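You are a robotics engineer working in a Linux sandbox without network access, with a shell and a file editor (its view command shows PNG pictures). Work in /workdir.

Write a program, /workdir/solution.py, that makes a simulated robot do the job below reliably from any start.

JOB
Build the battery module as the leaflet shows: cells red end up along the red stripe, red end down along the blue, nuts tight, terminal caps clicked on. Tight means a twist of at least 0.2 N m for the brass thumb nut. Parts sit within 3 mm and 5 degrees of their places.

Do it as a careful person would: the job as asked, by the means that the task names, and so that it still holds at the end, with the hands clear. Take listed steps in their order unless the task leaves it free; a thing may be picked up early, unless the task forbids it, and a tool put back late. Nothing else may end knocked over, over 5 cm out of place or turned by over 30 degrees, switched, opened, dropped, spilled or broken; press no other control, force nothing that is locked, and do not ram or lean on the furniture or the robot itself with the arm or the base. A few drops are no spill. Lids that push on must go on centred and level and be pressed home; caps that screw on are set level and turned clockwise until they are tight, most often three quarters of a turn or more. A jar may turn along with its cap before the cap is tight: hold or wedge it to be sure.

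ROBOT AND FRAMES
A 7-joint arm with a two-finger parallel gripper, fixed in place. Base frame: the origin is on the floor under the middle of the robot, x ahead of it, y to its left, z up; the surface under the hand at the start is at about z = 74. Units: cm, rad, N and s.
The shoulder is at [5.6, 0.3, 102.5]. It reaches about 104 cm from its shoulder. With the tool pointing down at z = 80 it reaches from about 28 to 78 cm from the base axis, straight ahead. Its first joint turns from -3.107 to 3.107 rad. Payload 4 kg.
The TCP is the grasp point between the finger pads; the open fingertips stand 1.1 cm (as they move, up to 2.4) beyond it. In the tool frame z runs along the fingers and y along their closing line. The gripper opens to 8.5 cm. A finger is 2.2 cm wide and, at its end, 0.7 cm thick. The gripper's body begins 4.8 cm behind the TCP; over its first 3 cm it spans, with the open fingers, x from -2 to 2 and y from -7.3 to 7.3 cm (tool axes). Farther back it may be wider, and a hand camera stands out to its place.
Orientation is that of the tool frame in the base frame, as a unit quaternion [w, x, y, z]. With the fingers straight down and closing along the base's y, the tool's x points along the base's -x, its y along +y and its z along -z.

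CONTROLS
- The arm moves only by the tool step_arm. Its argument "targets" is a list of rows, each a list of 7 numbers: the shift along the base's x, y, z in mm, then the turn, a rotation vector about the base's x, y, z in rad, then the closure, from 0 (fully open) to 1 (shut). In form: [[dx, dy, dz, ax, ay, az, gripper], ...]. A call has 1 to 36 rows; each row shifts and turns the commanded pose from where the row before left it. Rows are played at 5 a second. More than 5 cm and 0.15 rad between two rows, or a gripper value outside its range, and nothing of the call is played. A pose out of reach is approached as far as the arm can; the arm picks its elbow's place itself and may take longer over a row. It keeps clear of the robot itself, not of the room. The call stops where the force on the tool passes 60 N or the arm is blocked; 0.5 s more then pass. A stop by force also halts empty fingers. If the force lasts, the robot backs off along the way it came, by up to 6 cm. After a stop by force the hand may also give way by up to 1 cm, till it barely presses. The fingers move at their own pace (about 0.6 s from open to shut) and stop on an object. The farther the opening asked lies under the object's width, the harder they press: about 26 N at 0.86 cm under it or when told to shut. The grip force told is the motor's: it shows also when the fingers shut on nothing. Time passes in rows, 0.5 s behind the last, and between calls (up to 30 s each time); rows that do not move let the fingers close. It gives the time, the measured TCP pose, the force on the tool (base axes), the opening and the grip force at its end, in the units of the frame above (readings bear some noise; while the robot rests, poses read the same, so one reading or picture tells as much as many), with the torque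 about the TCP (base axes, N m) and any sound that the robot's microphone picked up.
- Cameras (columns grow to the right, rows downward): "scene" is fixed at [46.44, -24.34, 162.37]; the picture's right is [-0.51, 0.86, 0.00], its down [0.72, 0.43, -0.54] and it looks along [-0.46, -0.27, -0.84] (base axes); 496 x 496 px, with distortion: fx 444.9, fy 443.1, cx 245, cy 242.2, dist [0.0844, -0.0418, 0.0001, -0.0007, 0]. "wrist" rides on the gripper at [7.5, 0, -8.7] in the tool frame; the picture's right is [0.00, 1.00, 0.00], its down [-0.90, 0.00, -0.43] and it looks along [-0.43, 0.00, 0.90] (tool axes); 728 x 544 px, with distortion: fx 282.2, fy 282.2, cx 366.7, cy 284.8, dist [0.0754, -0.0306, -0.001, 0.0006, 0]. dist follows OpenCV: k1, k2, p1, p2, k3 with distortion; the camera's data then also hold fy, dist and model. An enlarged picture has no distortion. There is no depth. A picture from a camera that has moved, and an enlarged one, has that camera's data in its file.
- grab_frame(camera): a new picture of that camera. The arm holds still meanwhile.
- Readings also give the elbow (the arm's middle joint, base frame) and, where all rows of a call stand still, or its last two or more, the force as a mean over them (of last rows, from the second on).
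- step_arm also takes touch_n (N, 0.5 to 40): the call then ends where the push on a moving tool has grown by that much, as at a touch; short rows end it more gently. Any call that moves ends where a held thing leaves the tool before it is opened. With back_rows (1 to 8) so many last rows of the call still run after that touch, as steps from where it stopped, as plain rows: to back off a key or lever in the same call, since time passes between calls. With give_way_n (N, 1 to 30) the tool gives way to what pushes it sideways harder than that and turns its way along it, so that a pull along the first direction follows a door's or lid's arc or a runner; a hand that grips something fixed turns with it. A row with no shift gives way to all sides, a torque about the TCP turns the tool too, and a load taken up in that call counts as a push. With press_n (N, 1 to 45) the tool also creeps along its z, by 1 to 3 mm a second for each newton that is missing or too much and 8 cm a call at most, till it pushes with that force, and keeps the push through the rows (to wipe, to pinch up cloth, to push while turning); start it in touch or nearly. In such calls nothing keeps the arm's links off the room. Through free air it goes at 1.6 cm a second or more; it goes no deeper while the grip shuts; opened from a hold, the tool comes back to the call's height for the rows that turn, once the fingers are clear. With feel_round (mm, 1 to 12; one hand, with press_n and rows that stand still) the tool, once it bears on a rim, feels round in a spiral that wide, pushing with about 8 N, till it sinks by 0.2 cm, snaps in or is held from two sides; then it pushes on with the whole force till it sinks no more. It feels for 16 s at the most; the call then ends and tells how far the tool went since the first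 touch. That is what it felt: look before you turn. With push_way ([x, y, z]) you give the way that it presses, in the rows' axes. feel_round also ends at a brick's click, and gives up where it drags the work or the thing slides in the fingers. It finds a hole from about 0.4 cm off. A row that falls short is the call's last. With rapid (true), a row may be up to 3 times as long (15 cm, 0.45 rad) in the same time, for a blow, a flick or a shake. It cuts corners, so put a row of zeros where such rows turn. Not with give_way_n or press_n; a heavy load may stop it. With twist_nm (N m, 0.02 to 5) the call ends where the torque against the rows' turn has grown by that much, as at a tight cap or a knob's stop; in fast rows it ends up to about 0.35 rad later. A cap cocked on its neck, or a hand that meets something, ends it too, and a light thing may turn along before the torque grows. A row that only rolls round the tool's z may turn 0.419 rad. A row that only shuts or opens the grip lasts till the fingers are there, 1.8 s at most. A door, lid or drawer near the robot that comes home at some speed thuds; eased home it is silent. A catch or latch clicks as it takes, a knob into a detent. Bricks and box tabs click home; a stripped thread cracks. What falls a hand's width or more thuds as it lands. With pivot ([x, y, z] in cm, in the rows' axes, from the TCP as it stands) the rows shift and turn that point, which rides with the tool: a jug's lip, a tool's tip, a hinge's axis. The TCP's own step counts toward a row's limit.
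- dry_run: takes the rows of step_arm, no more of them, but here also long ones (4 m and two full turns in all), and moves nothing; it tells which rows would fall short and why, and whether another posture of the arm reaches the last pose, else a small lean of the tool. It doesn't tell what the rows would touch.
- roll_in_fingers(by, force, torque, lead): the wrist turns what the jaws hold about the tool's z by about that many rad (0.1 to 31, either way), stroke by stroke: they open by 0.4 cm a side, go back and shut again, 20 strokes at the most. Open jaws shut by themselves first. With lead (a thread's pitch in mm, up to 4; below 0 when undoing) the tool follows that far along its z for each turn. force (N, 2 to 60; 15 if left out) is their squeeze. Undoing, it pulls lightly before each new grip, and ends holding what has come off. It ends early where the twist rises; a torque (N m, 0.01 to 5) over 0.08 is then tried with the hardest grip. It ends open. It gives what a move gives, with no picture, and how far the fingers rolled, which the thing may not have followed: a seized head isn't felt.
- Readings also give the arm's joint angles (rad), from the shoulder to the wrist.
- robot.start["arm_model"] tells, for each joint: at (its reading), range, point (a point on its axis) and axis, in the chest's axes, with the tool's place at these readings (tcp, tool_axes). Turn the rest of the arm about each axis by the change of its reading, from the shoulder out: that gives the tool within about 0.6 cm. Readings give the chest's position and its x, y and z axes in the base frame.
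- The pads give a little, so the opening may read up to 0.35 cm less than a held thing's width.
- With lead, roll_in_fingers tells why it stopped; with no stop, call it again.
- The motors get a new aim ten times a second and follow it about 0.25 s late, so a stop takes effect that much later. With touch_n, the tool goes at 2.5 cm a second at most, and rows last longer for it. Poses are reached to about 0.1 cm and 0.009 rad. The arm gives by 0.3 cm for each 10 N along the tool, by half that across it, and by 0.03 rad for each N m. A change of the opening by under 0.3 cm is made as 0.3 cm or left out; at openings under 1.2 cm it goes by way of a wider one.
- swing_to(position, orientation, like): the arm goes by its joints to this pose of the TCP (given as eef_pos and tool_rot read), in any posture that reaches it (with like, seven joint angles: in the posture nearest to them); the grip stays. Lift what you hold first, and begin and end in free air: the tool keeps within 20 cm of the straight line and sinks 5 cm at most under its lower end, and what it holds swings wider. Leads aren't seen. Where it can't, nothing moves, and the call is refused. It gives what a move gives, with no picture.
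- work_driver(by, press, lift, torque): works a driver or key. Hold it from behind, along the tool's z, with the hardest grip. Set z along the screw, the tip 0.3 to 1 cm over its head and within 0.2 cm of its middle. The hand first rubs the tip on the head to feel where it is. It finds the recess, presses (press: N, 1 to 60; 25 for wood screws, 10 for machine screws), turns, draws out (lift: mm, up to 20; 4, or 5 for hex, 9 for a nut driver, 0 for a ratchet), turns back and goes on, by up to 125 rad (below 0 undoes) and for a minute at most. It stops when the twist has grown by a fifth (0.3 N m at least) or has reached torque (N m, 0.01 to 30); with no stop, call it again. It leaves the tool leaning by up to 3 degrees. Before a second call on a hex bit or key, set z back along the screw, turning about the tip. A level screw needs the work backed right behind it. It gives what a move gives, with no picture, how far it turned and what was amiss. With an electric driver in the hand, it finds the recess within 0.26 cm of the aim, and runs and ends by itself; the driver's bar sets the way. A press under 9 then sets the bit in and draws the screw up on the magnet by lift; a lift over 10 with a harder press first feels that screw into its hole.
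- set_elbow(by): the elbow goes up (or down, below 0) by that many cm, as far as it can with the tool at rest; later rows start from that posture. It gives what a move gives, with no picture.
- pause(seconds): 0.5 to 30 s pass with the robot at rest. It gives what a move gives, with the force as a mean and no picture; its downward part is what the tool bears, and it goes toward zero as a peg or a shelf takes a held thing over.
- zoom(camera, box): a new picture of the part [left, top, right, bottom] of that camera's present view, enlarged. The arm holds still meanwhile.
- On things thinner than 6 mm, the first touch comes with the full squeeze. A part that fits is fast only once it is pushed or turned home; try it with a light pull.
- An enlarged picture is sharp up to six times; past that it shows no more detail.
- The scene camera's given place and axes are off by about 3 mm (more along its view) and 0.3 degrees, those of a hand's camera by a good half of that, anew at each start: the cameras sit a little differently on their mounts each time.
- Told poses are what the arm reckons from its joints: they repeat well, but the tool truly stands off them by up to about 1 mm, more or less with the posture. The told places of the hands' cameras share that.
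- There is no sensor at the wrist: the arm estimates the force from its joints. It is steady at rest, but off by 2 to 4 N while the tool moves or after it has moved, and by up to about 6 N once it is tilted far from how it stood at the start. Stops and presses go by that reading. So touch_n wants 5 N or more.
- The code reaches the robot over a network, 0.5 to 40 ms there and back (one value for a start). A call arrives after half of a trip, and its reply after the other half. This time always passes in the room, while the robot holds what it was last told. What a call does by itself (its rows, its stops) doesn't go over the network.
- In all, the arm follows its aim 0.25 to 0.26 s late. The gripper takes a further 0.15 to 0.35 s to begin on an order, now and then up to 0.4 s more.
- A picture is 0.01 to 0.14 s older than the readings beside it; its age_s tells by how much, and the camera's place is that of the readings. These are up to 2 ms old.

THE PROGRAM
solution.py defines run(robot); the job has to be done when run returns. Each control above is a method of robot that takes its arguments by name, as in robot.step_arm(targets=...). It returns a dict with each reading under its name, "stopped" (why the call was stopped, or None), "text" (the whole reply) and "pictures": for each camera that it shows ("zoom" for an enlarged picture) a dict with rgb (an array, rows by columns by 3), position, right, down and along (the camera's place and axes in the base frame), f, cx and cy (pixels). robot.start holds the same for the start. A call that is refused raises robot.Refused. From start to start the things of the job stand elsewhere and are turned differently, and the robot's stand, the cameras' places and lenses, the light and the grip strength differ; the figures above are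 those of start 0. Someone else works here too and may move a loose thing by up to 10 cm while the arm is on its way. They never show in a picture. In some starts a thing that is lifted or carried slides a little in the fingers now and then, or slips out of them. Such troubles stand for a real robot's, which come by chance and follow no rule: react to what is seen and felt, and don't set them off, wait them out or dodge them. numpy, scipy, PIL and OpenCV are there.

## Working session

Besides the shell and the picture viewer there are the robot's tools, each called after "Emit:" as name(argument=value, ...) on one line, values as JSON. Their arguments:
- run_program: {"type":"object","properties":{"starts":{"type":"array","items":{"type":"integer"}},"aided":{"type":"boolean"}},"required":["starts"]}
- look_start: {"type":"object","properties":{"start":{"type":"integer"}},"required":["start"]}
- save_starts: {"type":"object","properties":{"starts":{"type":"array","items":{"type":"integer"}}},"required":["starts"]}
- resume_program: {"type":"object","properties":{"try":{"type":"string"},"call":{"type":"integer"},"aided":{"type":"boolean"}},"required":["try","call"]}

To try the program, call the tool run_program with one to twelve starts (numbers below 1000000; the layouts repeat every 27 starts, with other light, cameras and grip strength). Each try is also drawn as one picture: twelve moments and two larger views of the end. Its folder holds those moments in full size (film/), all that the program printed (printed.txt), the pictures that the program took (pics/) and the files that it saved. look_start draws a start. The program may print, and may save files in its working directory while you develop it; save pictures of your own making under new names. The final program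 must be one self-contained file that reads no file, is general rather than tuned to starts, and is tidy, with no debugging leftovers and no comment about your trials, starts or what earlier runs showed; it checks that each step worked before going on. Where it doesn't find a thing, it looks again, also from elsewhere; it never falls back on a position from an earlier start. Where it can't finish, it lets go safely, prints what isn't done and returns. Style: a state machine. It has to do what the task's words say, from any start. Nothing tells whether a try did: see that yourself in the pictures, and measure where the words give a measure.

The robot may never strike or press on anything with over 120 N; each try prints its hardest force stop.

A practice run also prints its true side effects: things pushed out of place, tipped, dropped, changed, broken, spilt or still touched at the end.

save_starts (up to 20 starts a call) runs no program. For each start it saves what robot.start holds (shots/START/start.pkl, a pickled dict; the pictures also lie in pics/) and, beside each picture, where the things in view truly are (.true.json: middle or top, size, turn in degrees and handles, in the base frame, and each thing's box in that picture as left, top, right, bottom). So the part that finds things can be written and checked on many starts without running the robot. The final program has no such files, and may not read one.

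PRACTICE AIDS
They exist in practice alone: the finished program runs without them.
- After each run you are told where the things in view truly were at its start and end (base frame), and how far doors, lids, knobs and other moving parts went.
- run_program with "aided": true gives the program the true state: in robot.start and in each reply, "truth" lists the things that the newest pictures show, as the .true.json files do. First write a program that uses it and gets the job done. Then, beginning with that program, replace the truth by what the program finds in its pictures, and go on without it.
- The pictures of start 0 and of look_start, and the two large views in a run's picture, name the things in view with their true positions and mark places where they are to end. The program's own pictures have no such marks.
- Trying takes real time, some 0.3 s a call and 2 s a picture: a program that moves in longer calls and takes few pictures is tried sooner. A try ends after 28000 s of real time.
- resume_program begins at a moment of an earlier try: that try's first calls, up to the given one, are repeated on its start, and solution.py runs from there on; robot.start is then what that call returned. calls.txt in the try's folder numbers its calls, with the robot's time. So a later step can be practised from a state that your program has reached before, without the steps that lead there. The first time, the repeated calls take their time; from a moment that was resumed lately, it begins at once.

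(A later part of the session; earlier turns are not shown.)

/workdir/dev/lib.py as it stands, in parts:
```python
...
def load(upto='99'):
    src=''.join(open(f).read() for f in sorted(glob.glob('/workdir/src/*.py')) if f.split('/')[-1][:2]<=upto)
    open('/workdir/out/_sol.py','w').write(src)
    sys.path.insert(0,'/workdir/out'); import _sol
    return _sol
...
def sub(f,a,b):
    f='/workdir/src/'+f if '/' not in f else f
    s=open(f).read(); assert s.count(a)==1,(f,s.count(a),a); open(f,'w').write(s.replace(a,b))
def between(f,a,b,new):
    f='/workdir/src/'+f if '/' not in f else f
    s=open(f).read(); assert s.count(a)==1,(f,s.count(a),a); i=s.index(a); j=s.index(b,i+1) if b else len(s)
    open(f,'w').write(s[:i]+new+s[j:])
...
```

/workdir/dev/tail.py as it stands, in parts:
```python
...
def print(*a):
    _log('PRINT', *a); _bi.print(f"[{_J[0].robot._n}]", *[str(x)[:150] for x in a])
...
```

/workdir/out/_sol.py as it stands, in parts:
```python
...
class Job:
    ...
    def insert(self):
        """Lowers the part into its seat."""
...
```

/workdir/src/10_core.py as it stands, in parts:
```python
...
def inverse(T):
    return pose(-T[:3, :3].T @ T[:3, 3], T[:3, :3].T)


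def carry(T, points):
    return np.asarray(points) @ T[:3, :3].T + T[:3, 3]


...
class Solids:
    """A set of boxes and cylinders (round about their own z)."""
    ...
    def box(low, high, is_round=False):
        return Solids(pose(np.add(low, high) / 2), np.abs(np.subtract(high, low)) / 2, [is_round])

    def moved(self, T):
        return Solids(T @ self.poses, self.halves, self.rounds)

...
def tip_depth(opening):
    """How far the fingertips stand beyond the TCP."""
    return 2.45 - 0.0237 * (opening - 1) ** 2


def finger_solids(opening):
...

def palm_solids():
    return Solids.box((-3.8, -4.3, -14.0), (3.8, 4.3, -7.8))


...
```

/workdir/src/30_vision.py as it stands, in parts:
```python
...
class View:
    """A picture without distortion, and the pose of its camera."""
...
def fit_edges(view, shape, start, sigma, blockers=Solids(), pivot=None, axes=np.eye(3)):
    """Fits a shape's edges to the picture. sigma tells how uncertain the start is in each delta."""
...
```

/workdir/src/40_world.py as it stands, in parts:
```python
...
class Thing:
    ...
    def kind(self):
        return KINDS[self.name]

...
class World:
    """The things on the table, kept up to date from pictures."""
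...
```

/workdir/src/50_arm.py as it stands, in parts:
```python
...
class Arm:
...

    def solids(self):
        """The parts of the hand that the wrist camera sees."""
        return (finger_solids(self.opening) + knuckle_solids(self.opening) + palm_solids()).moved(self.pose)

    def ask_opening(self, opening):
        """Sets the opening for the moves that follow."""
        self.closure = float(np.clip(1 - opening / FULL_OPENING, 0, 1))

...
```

View /workdir/out/m.png

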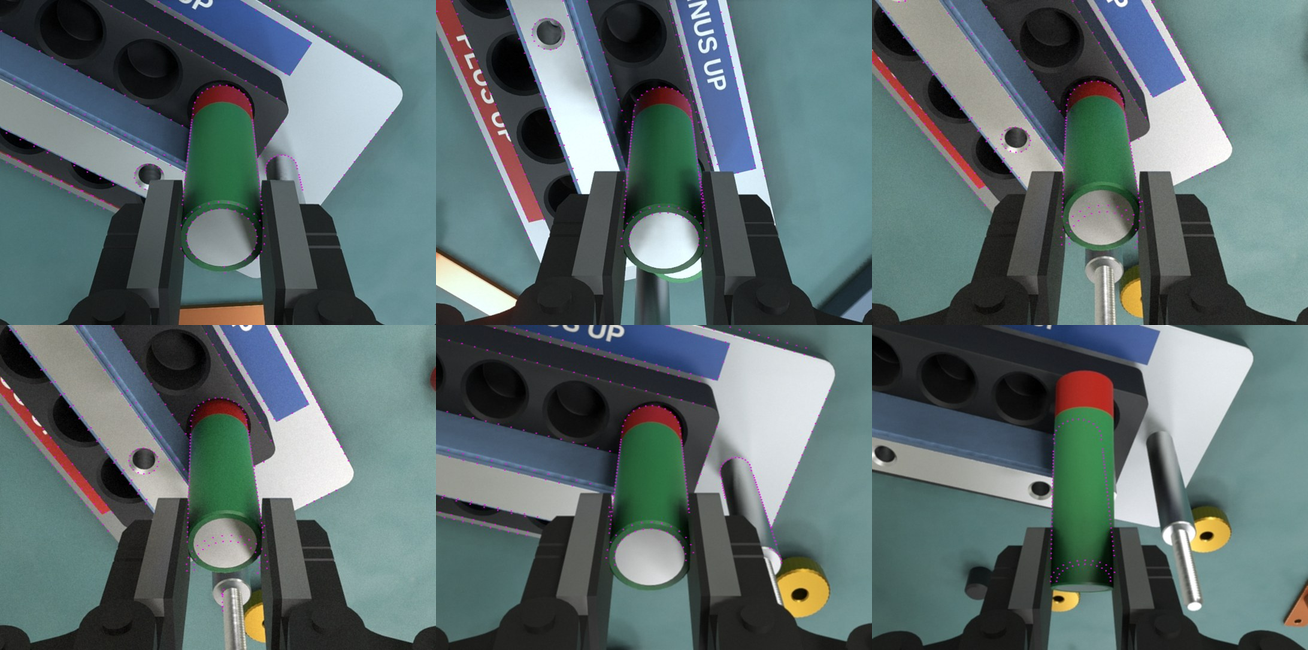

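```bash
cd /workdir; ls runs/010_start9/pics | head -12 | tr '\n' ' '; echo; head -c 700 runs/010_start9/pics/$(ls runs/010_start9/pics | grep zoom | grep json | head -1); echo; head -12 runs/010_start9/calls.txt | cut -c1-150; sed -n '1,/^def edges_in_sight/p' src/30_vision.py
```

```text
000_scene.json 000_scene.png 000_wrist.json 000_wrist.png 005_wrist.json 005_wrist.png 008_wrist.json 008_wrist.png 011_wrist.json 011_wrist.png 012_zoom.json 012_zoom.png 
{"position": [-7.25, -63.69, 98.28], "right": [-0.1736, 0.9848, -0.0007], "down": [0.886, 0.1565, 0.4364], "along": [0.43, 0.0751, -0.8997], "f": 542.1, "cx": 350.3, "cy": 368.6, "age_s": 0.04}
1 0.9 s step_arm
2 7.1 s swing_to
3 7.8 s step_arm
4 7.8 s grab_frame
5 12.4 s step_arm
6 12.4 s grab_frame
7 18.9 s step_arm
8 18.9 s grab_frame
9 19.1 s zoom
10 22.4 s step_arm
11 22.4 s grab_frame
12 22.5 s zoom


# ---------------------------------------------------------------- pictures

def colour_maps(rgb, valid):
    """For each colour name, how well each pixel matches it (0 to 1).

    The table's teal serves as the reference for colour cast and brightness.
    """
    red, green, blue = np.moveaxis(cv2.GaussianBlur(rgb, (0, 0), 0.6) + 6, -1, 0)
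    warm, cold = np.log(red / green), np.log(blue / green)
    table = valid & (np.abs(warm + 0.3) < 0.15) & (np.abs(cold + 0.02) < 0.12) & (green > 60)
    level = 130.0
    if table.mean() > 0.05:
        warm, cold = warm - np.median(warm[table]) - 0.28, cold - np.median(cold[table]) - 0.015
        share, total = (cv2.resize(cv2.GaussianBlur(image[::4, ::4].astype(np.float32), (0, 0), 7), green.shape[::-1])
                        for image in (table, table * green))
        level = (total + 0.02 * np.median(green[table])) / (share + 0.02)
    light = np.log(green / level)
    grey = ramp(warm, -0.19, -0.11) * ramp(warm, 0.25, 0.15) * ramp(cold, -0.2, -0.12) * ramp(cold, 0.16, 0.09)
    teal = ramp(warm, -0.1, -0.17) * ramp(warm, -0.75, -0.6) * ramp(cold, -0.17, -0.1) * ramp(cold, 0.12, 0.06)
    maps = {
        'table': teal * ramp(light, -0.9, -0.55) * ramp(light, 0.45, 0.3),
        'green': ramp(cold, -0.08, -0.17) * ramp(warm, -0.1, -0.22),
        'red': ramp(warm, 0.12, 0.3) * ramp(cold + 0.2 * warm, -0.25, -0.12),
        'orange': ramp(warm, 0.1, 0.22) * ramp(cold + 0.2 * warm, -0.08, -0.2),
        'yellow': ramp(cold, -0.08, -0.15) * ramp(warm + 0.4 * cold, 0.12, 0.04) * ramp(warm, -0.2, -0.1),
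        'blue': ramp(cold, 0.03, 0.09),
        'dark': np.maximum(grey * ramp(light, -0.05, -0.25), ramp(light, -0.4, -0.65) * ramp(warm, 0.3, 0.2)
                           * ramp(np.abs(cold), 0.25, 0.15)),
        'metal': np.maximum(grey * ramp(light, -0.6, -0.35), ramp(light, 0.25, 0.4) * ramp(cold, -0.16, -0.1)),
        'paper': ramp(warm, -0.09, -0.03) * ramp(light, -0.15, 0.1),
    }
    maps['ground'] = np.maximum(maps['table'], maps['blue'] * ramp(cold, 0.5, 0.4))
    maps['cell'] = np.maximum(maps['green'], maps['red'])
    maps['bar'] = np.maximum(maps['metal'], ramp(warm, 0.0, 0.08) * ramp(cold + 0.2 * warm, 0.05, 0.0))
    maps['tray or cell'] = np.maximum(maps['metal'], maps['cell'])
    maps['ground or cell'] = np.maximum(maps['ground'], maps['cell'])
    for name in ('table', 'cell', 'red'):
        maps['not ' + name] = 1 - maps[name]
    maps['warmth'] = warm - cold
    return maps


class View:
    """A picture without distortion, and the pose of its camera."""

    def __init__(self, picture, correction=np.eye(4), hand=Solids()):
        rgb = np.asarray(picture['rgb'], np.float32)
        self.height, self.width = rgb.shape[:2]
        self.focal, self.centre = float(picture['f']), np.array([picture['cx'], picture['cy']], float)
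        self.valid = np.ones(rgb.shape[:2], bool)
        if 'dist' in picture:
            lens, ideal = (np.array([[self.focal, 0, self.centre[0]], [0, fy, self.centre[1]], [0, 0, 1]])
                           for fy in (picture['fy'], self.focal))
            u, v = cv2.initUndistortRectifyMap(lens, np.array(picture['dist'], float), None, ideal,
                                               (self.width, self.height), cv2.CV_32FC1)
            rgb = np.clip(cv2.remap(rgb, u, v, cv2.INTER_CUBIC, borderMode=cv2.BORDER_REPLICATE), 0, 255)
            self.valid = (u > 0) & (v > 0) & (u < self.width - 1) & (v < self.height - 1)
        left, _, right = np.linalg.svd(np.column_stack([picture[k] for k in ('right', 'down', 'along')]))
        self.told = pose(picture['position'], left @ right)
        self.pose = self.told @ correction
        self.hand = hand
        self.rgb = rgb
        self.smooth = cv2.GaussianBlur(rgb, (0, 0), 0.7)
        self._colours = self._clear = None

    @property
    def eye(self):
        return self.pose[:3, 3]

    @property
    def colours(self):
        if self._colours is None:
            self._colours = colour_maps(self.rgb, self.valid)
        return self._colours

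    @property
    def clear(self):
        """Mask of the pixels that show something other than the hand."""
        if self._clear is None:
            v, u = np.mgrid[1.5:self.height + 1.5:4, 1.5:self.width + 1.5:4]
            ends = self.eye + 40 * self.rays(np.c_[u.ravel(), v.ravel()])
            hidden = self.hand.crossed(self.eye, ends, 0.15).reshape(u.shape)
            self._clear = self.valid & ~hidden.repeat(4, 0).repeat(4, 1)[:self.height, :self.width]
        return self._clear

    def project(self, points):
        local = (np.asarray(points) - self.eye) @ self.pose[:3, :3]
        return self.focal * local[..., :2] / np.maximum(local[..., 2:], 0.05) + self.centre

    def rays(self, pixels):
        return unit(np.c_[(pixels - self.centre) / self.focal, np.ones(len(pixels))] @ self.pose[:3, :3].T)

    def on_plane(self, pixels, z):
        rays = self.rays(pixels)
        return self.eye + rays * (z - self.eye[2]) / np.minimum(rays[:, 2:], -0.05)

    def lookup(self, image, pixels):
        """Values of an image at the pixels; zero outside the picture."""
        u, v = np.moveaxis(np.rint(pixels).astype(int), -1, 0)
        inside = (u >= 1) & (v >= 1) & (u < self.width - 1) & (v < self.height - 1)
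        return image[v * inside, u * inside] * inside

    def sharpness(self, point):
        """Pixels per cm of the table's plane at a point."""
        return self.focal * abs(self.eye[2] - point[2]) / distance(self.eye, point) ** 2

    def cover(self, solids, grow=0.0):
        """Mask of the pixels that the solids cover."""
        mask = np.zeros((self.height, self.width), np.uint8)
        for corners in solids.hulls(grow):
            if np.max((corners - self.eye) @ self.pose[:3, 2]) > 1:
                pixels = np.clip(self.project(corners), -20000, 20000).astype(np.int32)
                cv2.fillConvexPoly(mask, cv2.convexHull(pixels), 1)
        return mask > 0


# ---------------------------------------------------------------- finding by colour

def colour_score(view, shape, poses, known, blockers=None):
    """How well the shape's colours match at each pose (0 to 1), and the share that is in sight.

    Pixels outside the mask known speak neither for nor against a pose. With blockers,
    the part's own spots count wherever those do not hide them.
    """
    poses = np.reshape(poses, (-1, 4, 4))
    spots = shape.spots
    own = np.concatenate([[not beside] * len(points) for _, points, beside in shape.patches])
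    scores, shares = [], []
    for batch in np.array_split(poses, len(poses) // 2000 + 1):
        middle = batch[:, :3, :3] @ spots.mean(0) + batch[:, :3, 3]
        toward_eye = np.einsum('hji,hj->hi', batch[:, :3, :3], view.eye - middle)
        shown = shape.sight[np.argmax(toward_eye @ DIRECTIONS.T, axis=1)]
        places = spots @ batch[:, :3, :3].transpose(0, 2, 1) + batch[:, None, :3, 3]
        pixels = view.project(places)
        seen = view.lookup(known, pixels)
        if blockers is not None:
            hidden = (blockers + view.hand).crossed(places.reshape(-1, 3), view.eye).reshape(seen.shape)
            seen = np.where(own, view.lookup(view.valid, pixels) & ~hidden, seen)
        seen &= shown
        logs, weights, first = 0.0, 1e-6, 0
        for colour, points, _ in shape.patches:
            part = slice(first, first + len(points))
            first += len(points)
            count, hidden = seen[:, part].sum(1), (shown[:, part] & ~seen[:, part]).sum(1)
            matched = (view.lookup(view.colours[colour], pixels[:, part]) * seen[:, part]).sum(1)
            weight = np.minimum(count + 0.3 * hidden, 4) / 4
            logs = logs + weight * np.log(0.03 + (matched + 0.15 * hidden + 0.05) / (count + 0.3 * hidden + 0.1))
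            weights = weights + weight
        scores.append(np.exp(logs / weights) * (shown[:, own].sum(1) >= 4))
        shares.append(seen[:, own].sum(1) / np.maximum(shown[:, own].sum(1), 1))
    return np.concatenate(scores), np.concatenate(shares)


def nudged(T, deltas, pivot, axes):
    """The pose after each delta: a shift and a turn about the pivot, both in the given axes."""
    deltas = np.reshape(deltas, (-1, 6))
    turns = turn(deltas[:, 3:] @ axes.T)
    poses = np.tile(np.eye(4), (len(deltas), 1, 1))
    poses[:, :3, :3] = turns @ T[:3, :3]
    poses[:, :3, 3] = turns @ (T[:3, 3] - pivot) + pivot + deltas[:, :3] @ axes.T
    return poses


RANDOM = np.random.default_rng(1)


def climb(view, shape, T, sigma, known):
    """Improves a pose's colour score by a shrinking random search."""
    pivot = carry(T, shape.spots.mean(0))
    mean, sigma = np.zeros(6), np.array(sigma, float)
    for _ in range(4):
        deltas = mean + sigma * RANDOM.standard_normal((150, 6))
        scores, _ = colour_score(view, shape, nudged(T, deltas, pivot, np.eye(3)), known)
        best = deltas[np.argsort(-scores)[:15]]
        mean, sigma = best.mean(0), best.std(0) + 0.15 * sigma
    return nudged(T, mean, pivot, np.eye(3))[0]


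def proposals(view, kind, rest, table, region, known, most):
    """The best-scoring places of a kind of part in one resting pose, within a region of the picture."""
    colour, heights = kind.seed
    v, u = np.nonzero(region & (view.colours[colour] > 0.5))
    if not len(u):
        return []
    pitch = float(np.clip(0.1 * kind.radius, 0.4, 1.2))
    places = np.vstack([view.on_plane(np.c_[u, v], table + z)[:, :2] for z in heights])
    places = np.unique(np.rint(places / pitch), axis=0) * pitch
    span = kind.span if abs(rest[2, 2]) > 0.9 else 2 * np.pi
    yaws = np.arange(0, span, 0.12 if kind.radius > 2 else 0.25) if span else [0.0]
    places = places[RANDOM.permutation(len(places))[:60000 // len(yaws)]]
    middle = carry(rest, kind.shape.spots.mean(0)) * (kind.radius < 2) * (1, 1, 0)
    poses = np.repeat([at(z=table, yaw=yaw) @ shifted(rest, -middle) for yaw in yaws], len(places), axis=0)
    places = np.tile(places, (len(yaws), 1))
    poses[:, :2, 3] += places
    scores, _ = colour_score(view, kind.shape, poses, known)
    found = []
    while len(found) < most and scores.max() > 0.45:
        best = np.argmax(scores)
        found.append(climb(view, kind.shape, poses[best], (pitch, pitch, 0, 0, 0, 0.08 if span else 0), known))
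        scores[np.linalg.norm(places - places[best], axis=1) < max(1.5, 0.4 * kind.radius)] = 0
    return found


# ---------------------------------------------------------------- measuring by edges

@dataclass
class Fit:
    pose: np.ndarray
    support: float = 0.0        # share of the edges in sight that lie on an edge of the picture
    share: float = 0.0          # share of the edges that are in sight
    matches: tuple = ()         # points of the shape, their pixels, normals and weights


def edges_in_sight(view, shape, T, blockers):
```

```bash
cd /workdir; cat > dev/replay.py <<'E'
import pickle,json,glob,numpy as np
from PIL import Image
def states(run):
    f=open(f'{run}/state.pkl','rb'); out={}
    while True:
        try: s=pickle.load(f)
        except EOFError: return out
        out[s['n']]=s
def pics(run):
    """call number (as in the log) -> picture file stem"""
    st=sorted(states(run)); fs=sorted((f for f in glob.glob(f'{run}/pics/*.json') if not f.split('/')[-1].startswith('000')),key=lambda f:int(f.split('/')[-1].split('_')[0]))
    fs=fs[-len(st):] if len(fs)>=len(st) else fs
    return {n:f[:-5] for n,f in zip(st,fs)}
def view(S,run,n,_c={}):
    if run not in _c: _c[run]=(states(run),pics(run))
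    st,ps=_c[run]; s=st[n]; p=json.load(open(ps[n]+'.json')); p['rgb']=np.array(Image.open(ps[n]+'.png').convert('RGB'))
    v=S.View(p,s['corr'],S.hand_in_sight(s['w']).moved(s['tool']))
    w=S.World(); w.table=s['table']; w.things=[S.Thing(a,T,wa,m,sh) for a,T,m,wa,sh in s['things']]; w.mounted=[S.Thing(a,T) for a,T in s['mounted']]
    if s['held']: w.held=S.Thing(s['held'],s['tool']@s['in_hand'])
    return v,w,s
E
python - <<'E'
import sys; sys.path.insert(0,'dev')
from lib import *
sub('10_core.py','''def palm_solids():''','''def hand_in_sight(opening):
    """The parts of the hand that the wrist camera sees."""
    tip, inner = tip_depth(opening), opening / 2
    solids = finger_solids(opening) + palm_solids() + Solids.box((-2.0, -5.0, -8.0), (2.0, 5.0, -5.0))
    for side in (1, -1):
        solids += Solids.box((-1.5, side * (inner + 0.1), -5.0), (1.5, side * min(inner + 3.4, 7.3), tip - 4.2))
    return solids


def palm_solids():''')
between('50_arm.py','    def solids(self):','    def ask_opening','''    def solids(self):
        return hand_in_sight(self.opening).moved(self.pose)

''')
S=load(); import replay
ims=[]
for run,n in (('runs/010_start9',54),('runs/010_start9',49),('runs/010_start9',43),('runs/010_start0',33)):
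    st=replay.states(run); n=min(st,key=lambda k:abs(k-n))
    v,w,s=replay.view(S,run,n); im=np.clip(v.rgb*1.6,0,255).astype(np.uint8); print(s['w'])
    c=cv2.findContours((~v.clear).astype(np.uint8),cv2.RETR_LIST,cv2.CHAIN_APPROX_NONE)[0]; cv2.drawContours(im,c,-1,(255,0,255),1)
    ims.append(im[220:,:])
cv2.imwrite('out/m.png',np.vstack([np.hstack(ims[:2]),np.hstack(ims[2:])])[...,::-1])
E
```

```text
1.79
3.19
8.51
3.04
```

View /workdir/out/m.png

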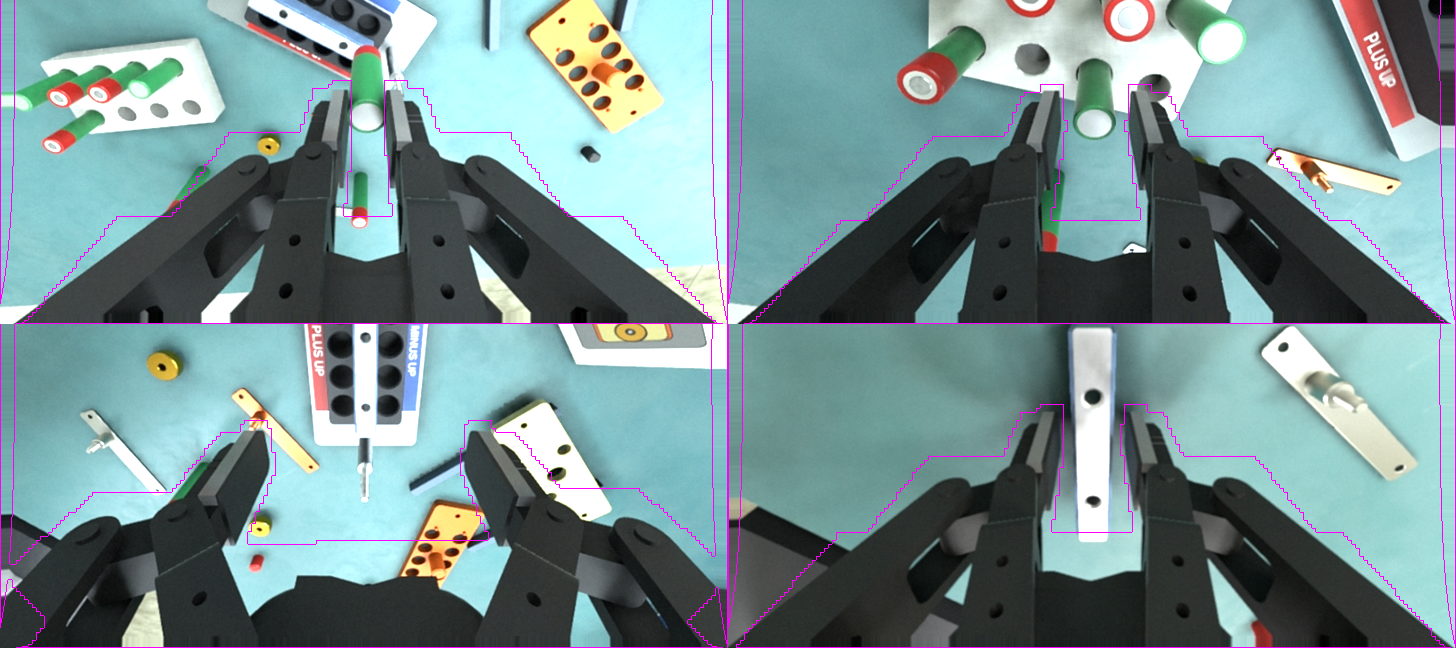

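```bash
cd /workdir; python - <<'E'
import sys; sys.path.insert(0,'dev')
from lib import *
between('10_core.py','def hand_in_sight','def palm_solids','''def hand_in_sight(opening):
    """The parts of the hand that the wrist camera sees."""
    tip, inner = tip_depth(opening), opening / 2
    solids = finger_solids(opening) + palm_solids() + Solids.box((-2.0, -4.0, -8.0), (2.0, 4.0, -6.2))
    for side in (1, -1):
        solids += Solids.box((-1.4, side * (inner + 0.1), -5.5), (1.4, side * min(inner + 3.2, 7.3), tip - 4.7))
        solids += Solids.box((-1.9, side * min(inner + 0.1, 2.6), -9.0), (1.9, side * min(inner + 4.8, 7.6), -4.8))
    return solids


''')
S=load(); import replay
ims=[]
for run,n in (('runs/010_start9',54),('runs/010_start9',49),('runs/010_start9',43),('runs/010_start0',33)):
    st=replay.states(run); n=min(st,key=lambda k:abs(k-n))
    v,w,s=replay.view(S,run,n); im=np.clip(v.rgb*1.6,0,255).astype(np.uint8)
    c=cv2.findContours((~v.clear).astype(np.uint8),cv2.RETR_LIST,cv2.CHAIN_APPROX_NONE)[0]; cv2.drawContours(im,c,-1,(255,0,255),1)
    ims.append(im[220:,:])
cv2.imwrite('out/m.png',np.vstack([np.hstack(ims[:2]),np.hstack(ims[2:])])[...,::-1])
np.set_printoptions(precision=3,suppress=True)
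for run in ('runs/010_start9','runs/010_start7','runs/010_start0'):
    st=replay.states(run); ih=None; print(run)
    for n,s in st.items():
        if s['held']!='cell': ih=None; continue
        v,w,s=replay.view(S,run,n)
        slack=0.35 if ih is None else 0.12
        if ih is None: ih=s['in_hand']
        T=s['tool']@ih
        f=S.fit_edges(v,w.held.kind.shape,T,np.array([slack,.05,slack,.01,.25*slack,.004]),pivot=S.carry(T,(0,0,.5)),axes=s['tool'][:3,:3])
        ih=S.inverse(s['tool'])@f.pose
        print(n,'sup %.2f sh %.2f'%(f.support,f.share),ih[:3,3],S.carry(ih,(0,0,6.5)),'f %.0f'%v.focal)
        if n>130 and run[-1]!='0' and n>170: break
E
```

```text
runs/010_start9
54 sup 0.87 sh 0.95 [-0.003 -0.081  1.552] [-0.017 -0.086  8.052] f 282
57 sup 0.79 sh 0.97 [ 0.093 -0.044  1.444] [ 0.051 -0.037  7.944] f 994
67 sup 0.79 sh 0.99 [ 0.088 -0.031  1.462] [ 0.079 -0.032  7.962] f 975
77 sup 0.67 sh 1.00 [ 0.042 -0.02   1.503] [ 0.293 -0.012  7.998] f 981
82 sup 0.72 sh 1.00 [-0.044 -0.018  1.6  ] [0.253 0.013 8.094] f 946
92 sup 0.73 sh 0.97 [-0.026 -0.049  1.574] [ 0.275 -0.013  8.067] f 969
101 sup 0.71 sh 0.99 [-0.117 -0.029  1.642] [0.199 0.011 8.135] f 975
123 sup 0.77 sh 1.00 [-0.056 -0.033  1.211] [-0.062 -0.077  7.711] f 282
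126 sup 0.63 sh 1.00 [-0.098 -0.008  1.236] [-0.074 -0.053  7.736] f 958
131 sup 0.72 sh 1.00 [-0.092  0.005  1.176] [-0.069 -0.017  7.676] f 929
140 sup 0.65 sh 1.00 [-0.096 -0.012  1.242] [-0.086 -0.047  7.742] f 940
149 sup 0.65 sh 1.00 [-0.084 -0.014  1.242] [-0.022 -0.062  7.741] f 946
154 sup 0.70 sh 1.00 [-0.072 -0.026  1.217] [ 0.006 -0.031  7.717] f 929
164 sup 0.72 sh 1.00 [-0.175  0.008  1.266] [ 0.226 -0.002  7.753] f 934
168 sup 0.73 sh 1.00 [-0.186 -0.033  1.219] [0.214 0.009 7.706] f 897
175 sup 0.73 sh 1.00 [-0.162 -0.012  1.264] [0.275 0.024 7.749] f 913
runs/010_start7
62 sup 0.83 sh 1.00 [-0.077 -0.047  2.018] [-0.219 -0.304  8.512] f 282
65 sup 0.81 sh 1.00 [-0.002  0.02   1.868] [-0.165 -0.268  8.359] f 951
70 sup 0.70 sh 1.00 [-0.005  0.011  1.894] [ 0.347 -0.274  8.378] f 918
75 sup 0.74 sh 1.00 [-0.087 -0.024  1.925] [ 0.84  -0.282  8.354] f 887
84 sup 0.72 sh 1.00 [-0.109 -0.001  1.96 ] [ 0.638 -0.225  8.413] f 897
89 sup 0.73 sh 1.00 [-0.106 -0.005  1.967] [ 0.655 -0.204  8.419] f 907
99 sup 0.71 sh 1.00 [-0.138 -0.014  1.962] [ 0.658 -0.173  8.411] f 934
109 sup 0.72 sh 1.00 [-0.142 -0.014  1.975] [ 0.752 -0.137  8.412] f 945
130 sup 0.82 sh 0.98 [-0.    -0.067  1.209] [0.01  0.004 7.708] f 282
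133 sup 0.69 sh 0.98 [-0.059 -0.063  1.185] [-0.04   0.02   7.685] f 946
142 sup 0.75 sh 1.00 [ 0.044 -0.043  1.08 ] [-0.041  0.011  7.579] f 918
151 sup 0.73 sh 1.00 [-0.002 -0.052  1.133] [-0.104 -0.006  7.632] f 935
160 sup 0.79 sh 1.00 [ 0.083 -0.043  1.045] [-0.141 -0.007  7.541] f 935
167 sup 0.70 sh 1.00 [-0.051 -0.013  1.173] [-0.032  0.023  7.673] f 946
172 sup 0.72 sh 1.00 [-0.035 -0.019  1.149] [-0.02   0.019  7.648] f 929
runs/010_start0
65 sup 0.77 sh 1.00 [ 0.027 -0.004  1.132] [-0.005 -0.013  7.632] f 282
68 sup 0.73 sh 1.00 [0.075 0.033 1.084] [0.046 0.032 7.584] f 957
73 sup 0.74 sh 1.00 [ 0.037 -0.007  1.076] [ 0.118 -0.006  7.575] f 923
82 sup 0.74 sh 0.96 [ 0.014 -0.035  1.044] [ 0.326 -0.079  7.536] f 940
87 sup 0.60 sh 1.00 [-0.13   0.012  1.205] [0.468 0.005 7.678] f 897
96 sup 0.57 sh 1.00 [-0.246  0.019  1.294] [0.738 0.032 7.719] f 907
101 sup 0.73 sh 1.00 [-0.26   0.019  1.324] [0.898 0.058 7.72 ] f 862
111 sup 0.70 sh 1.00 [-0.302 -0.003  1.324] [1.163 0.043 7.657] f 871
116 sup 0.72 sh 1.00 [-0.31  -0.01   1.367] [1.325 0.047 7.658] f 834
127 sup 0.37 sh 0.99 [-0.202  0.039  1.444] [ 1.79  -0.184  7.627] f 758
```

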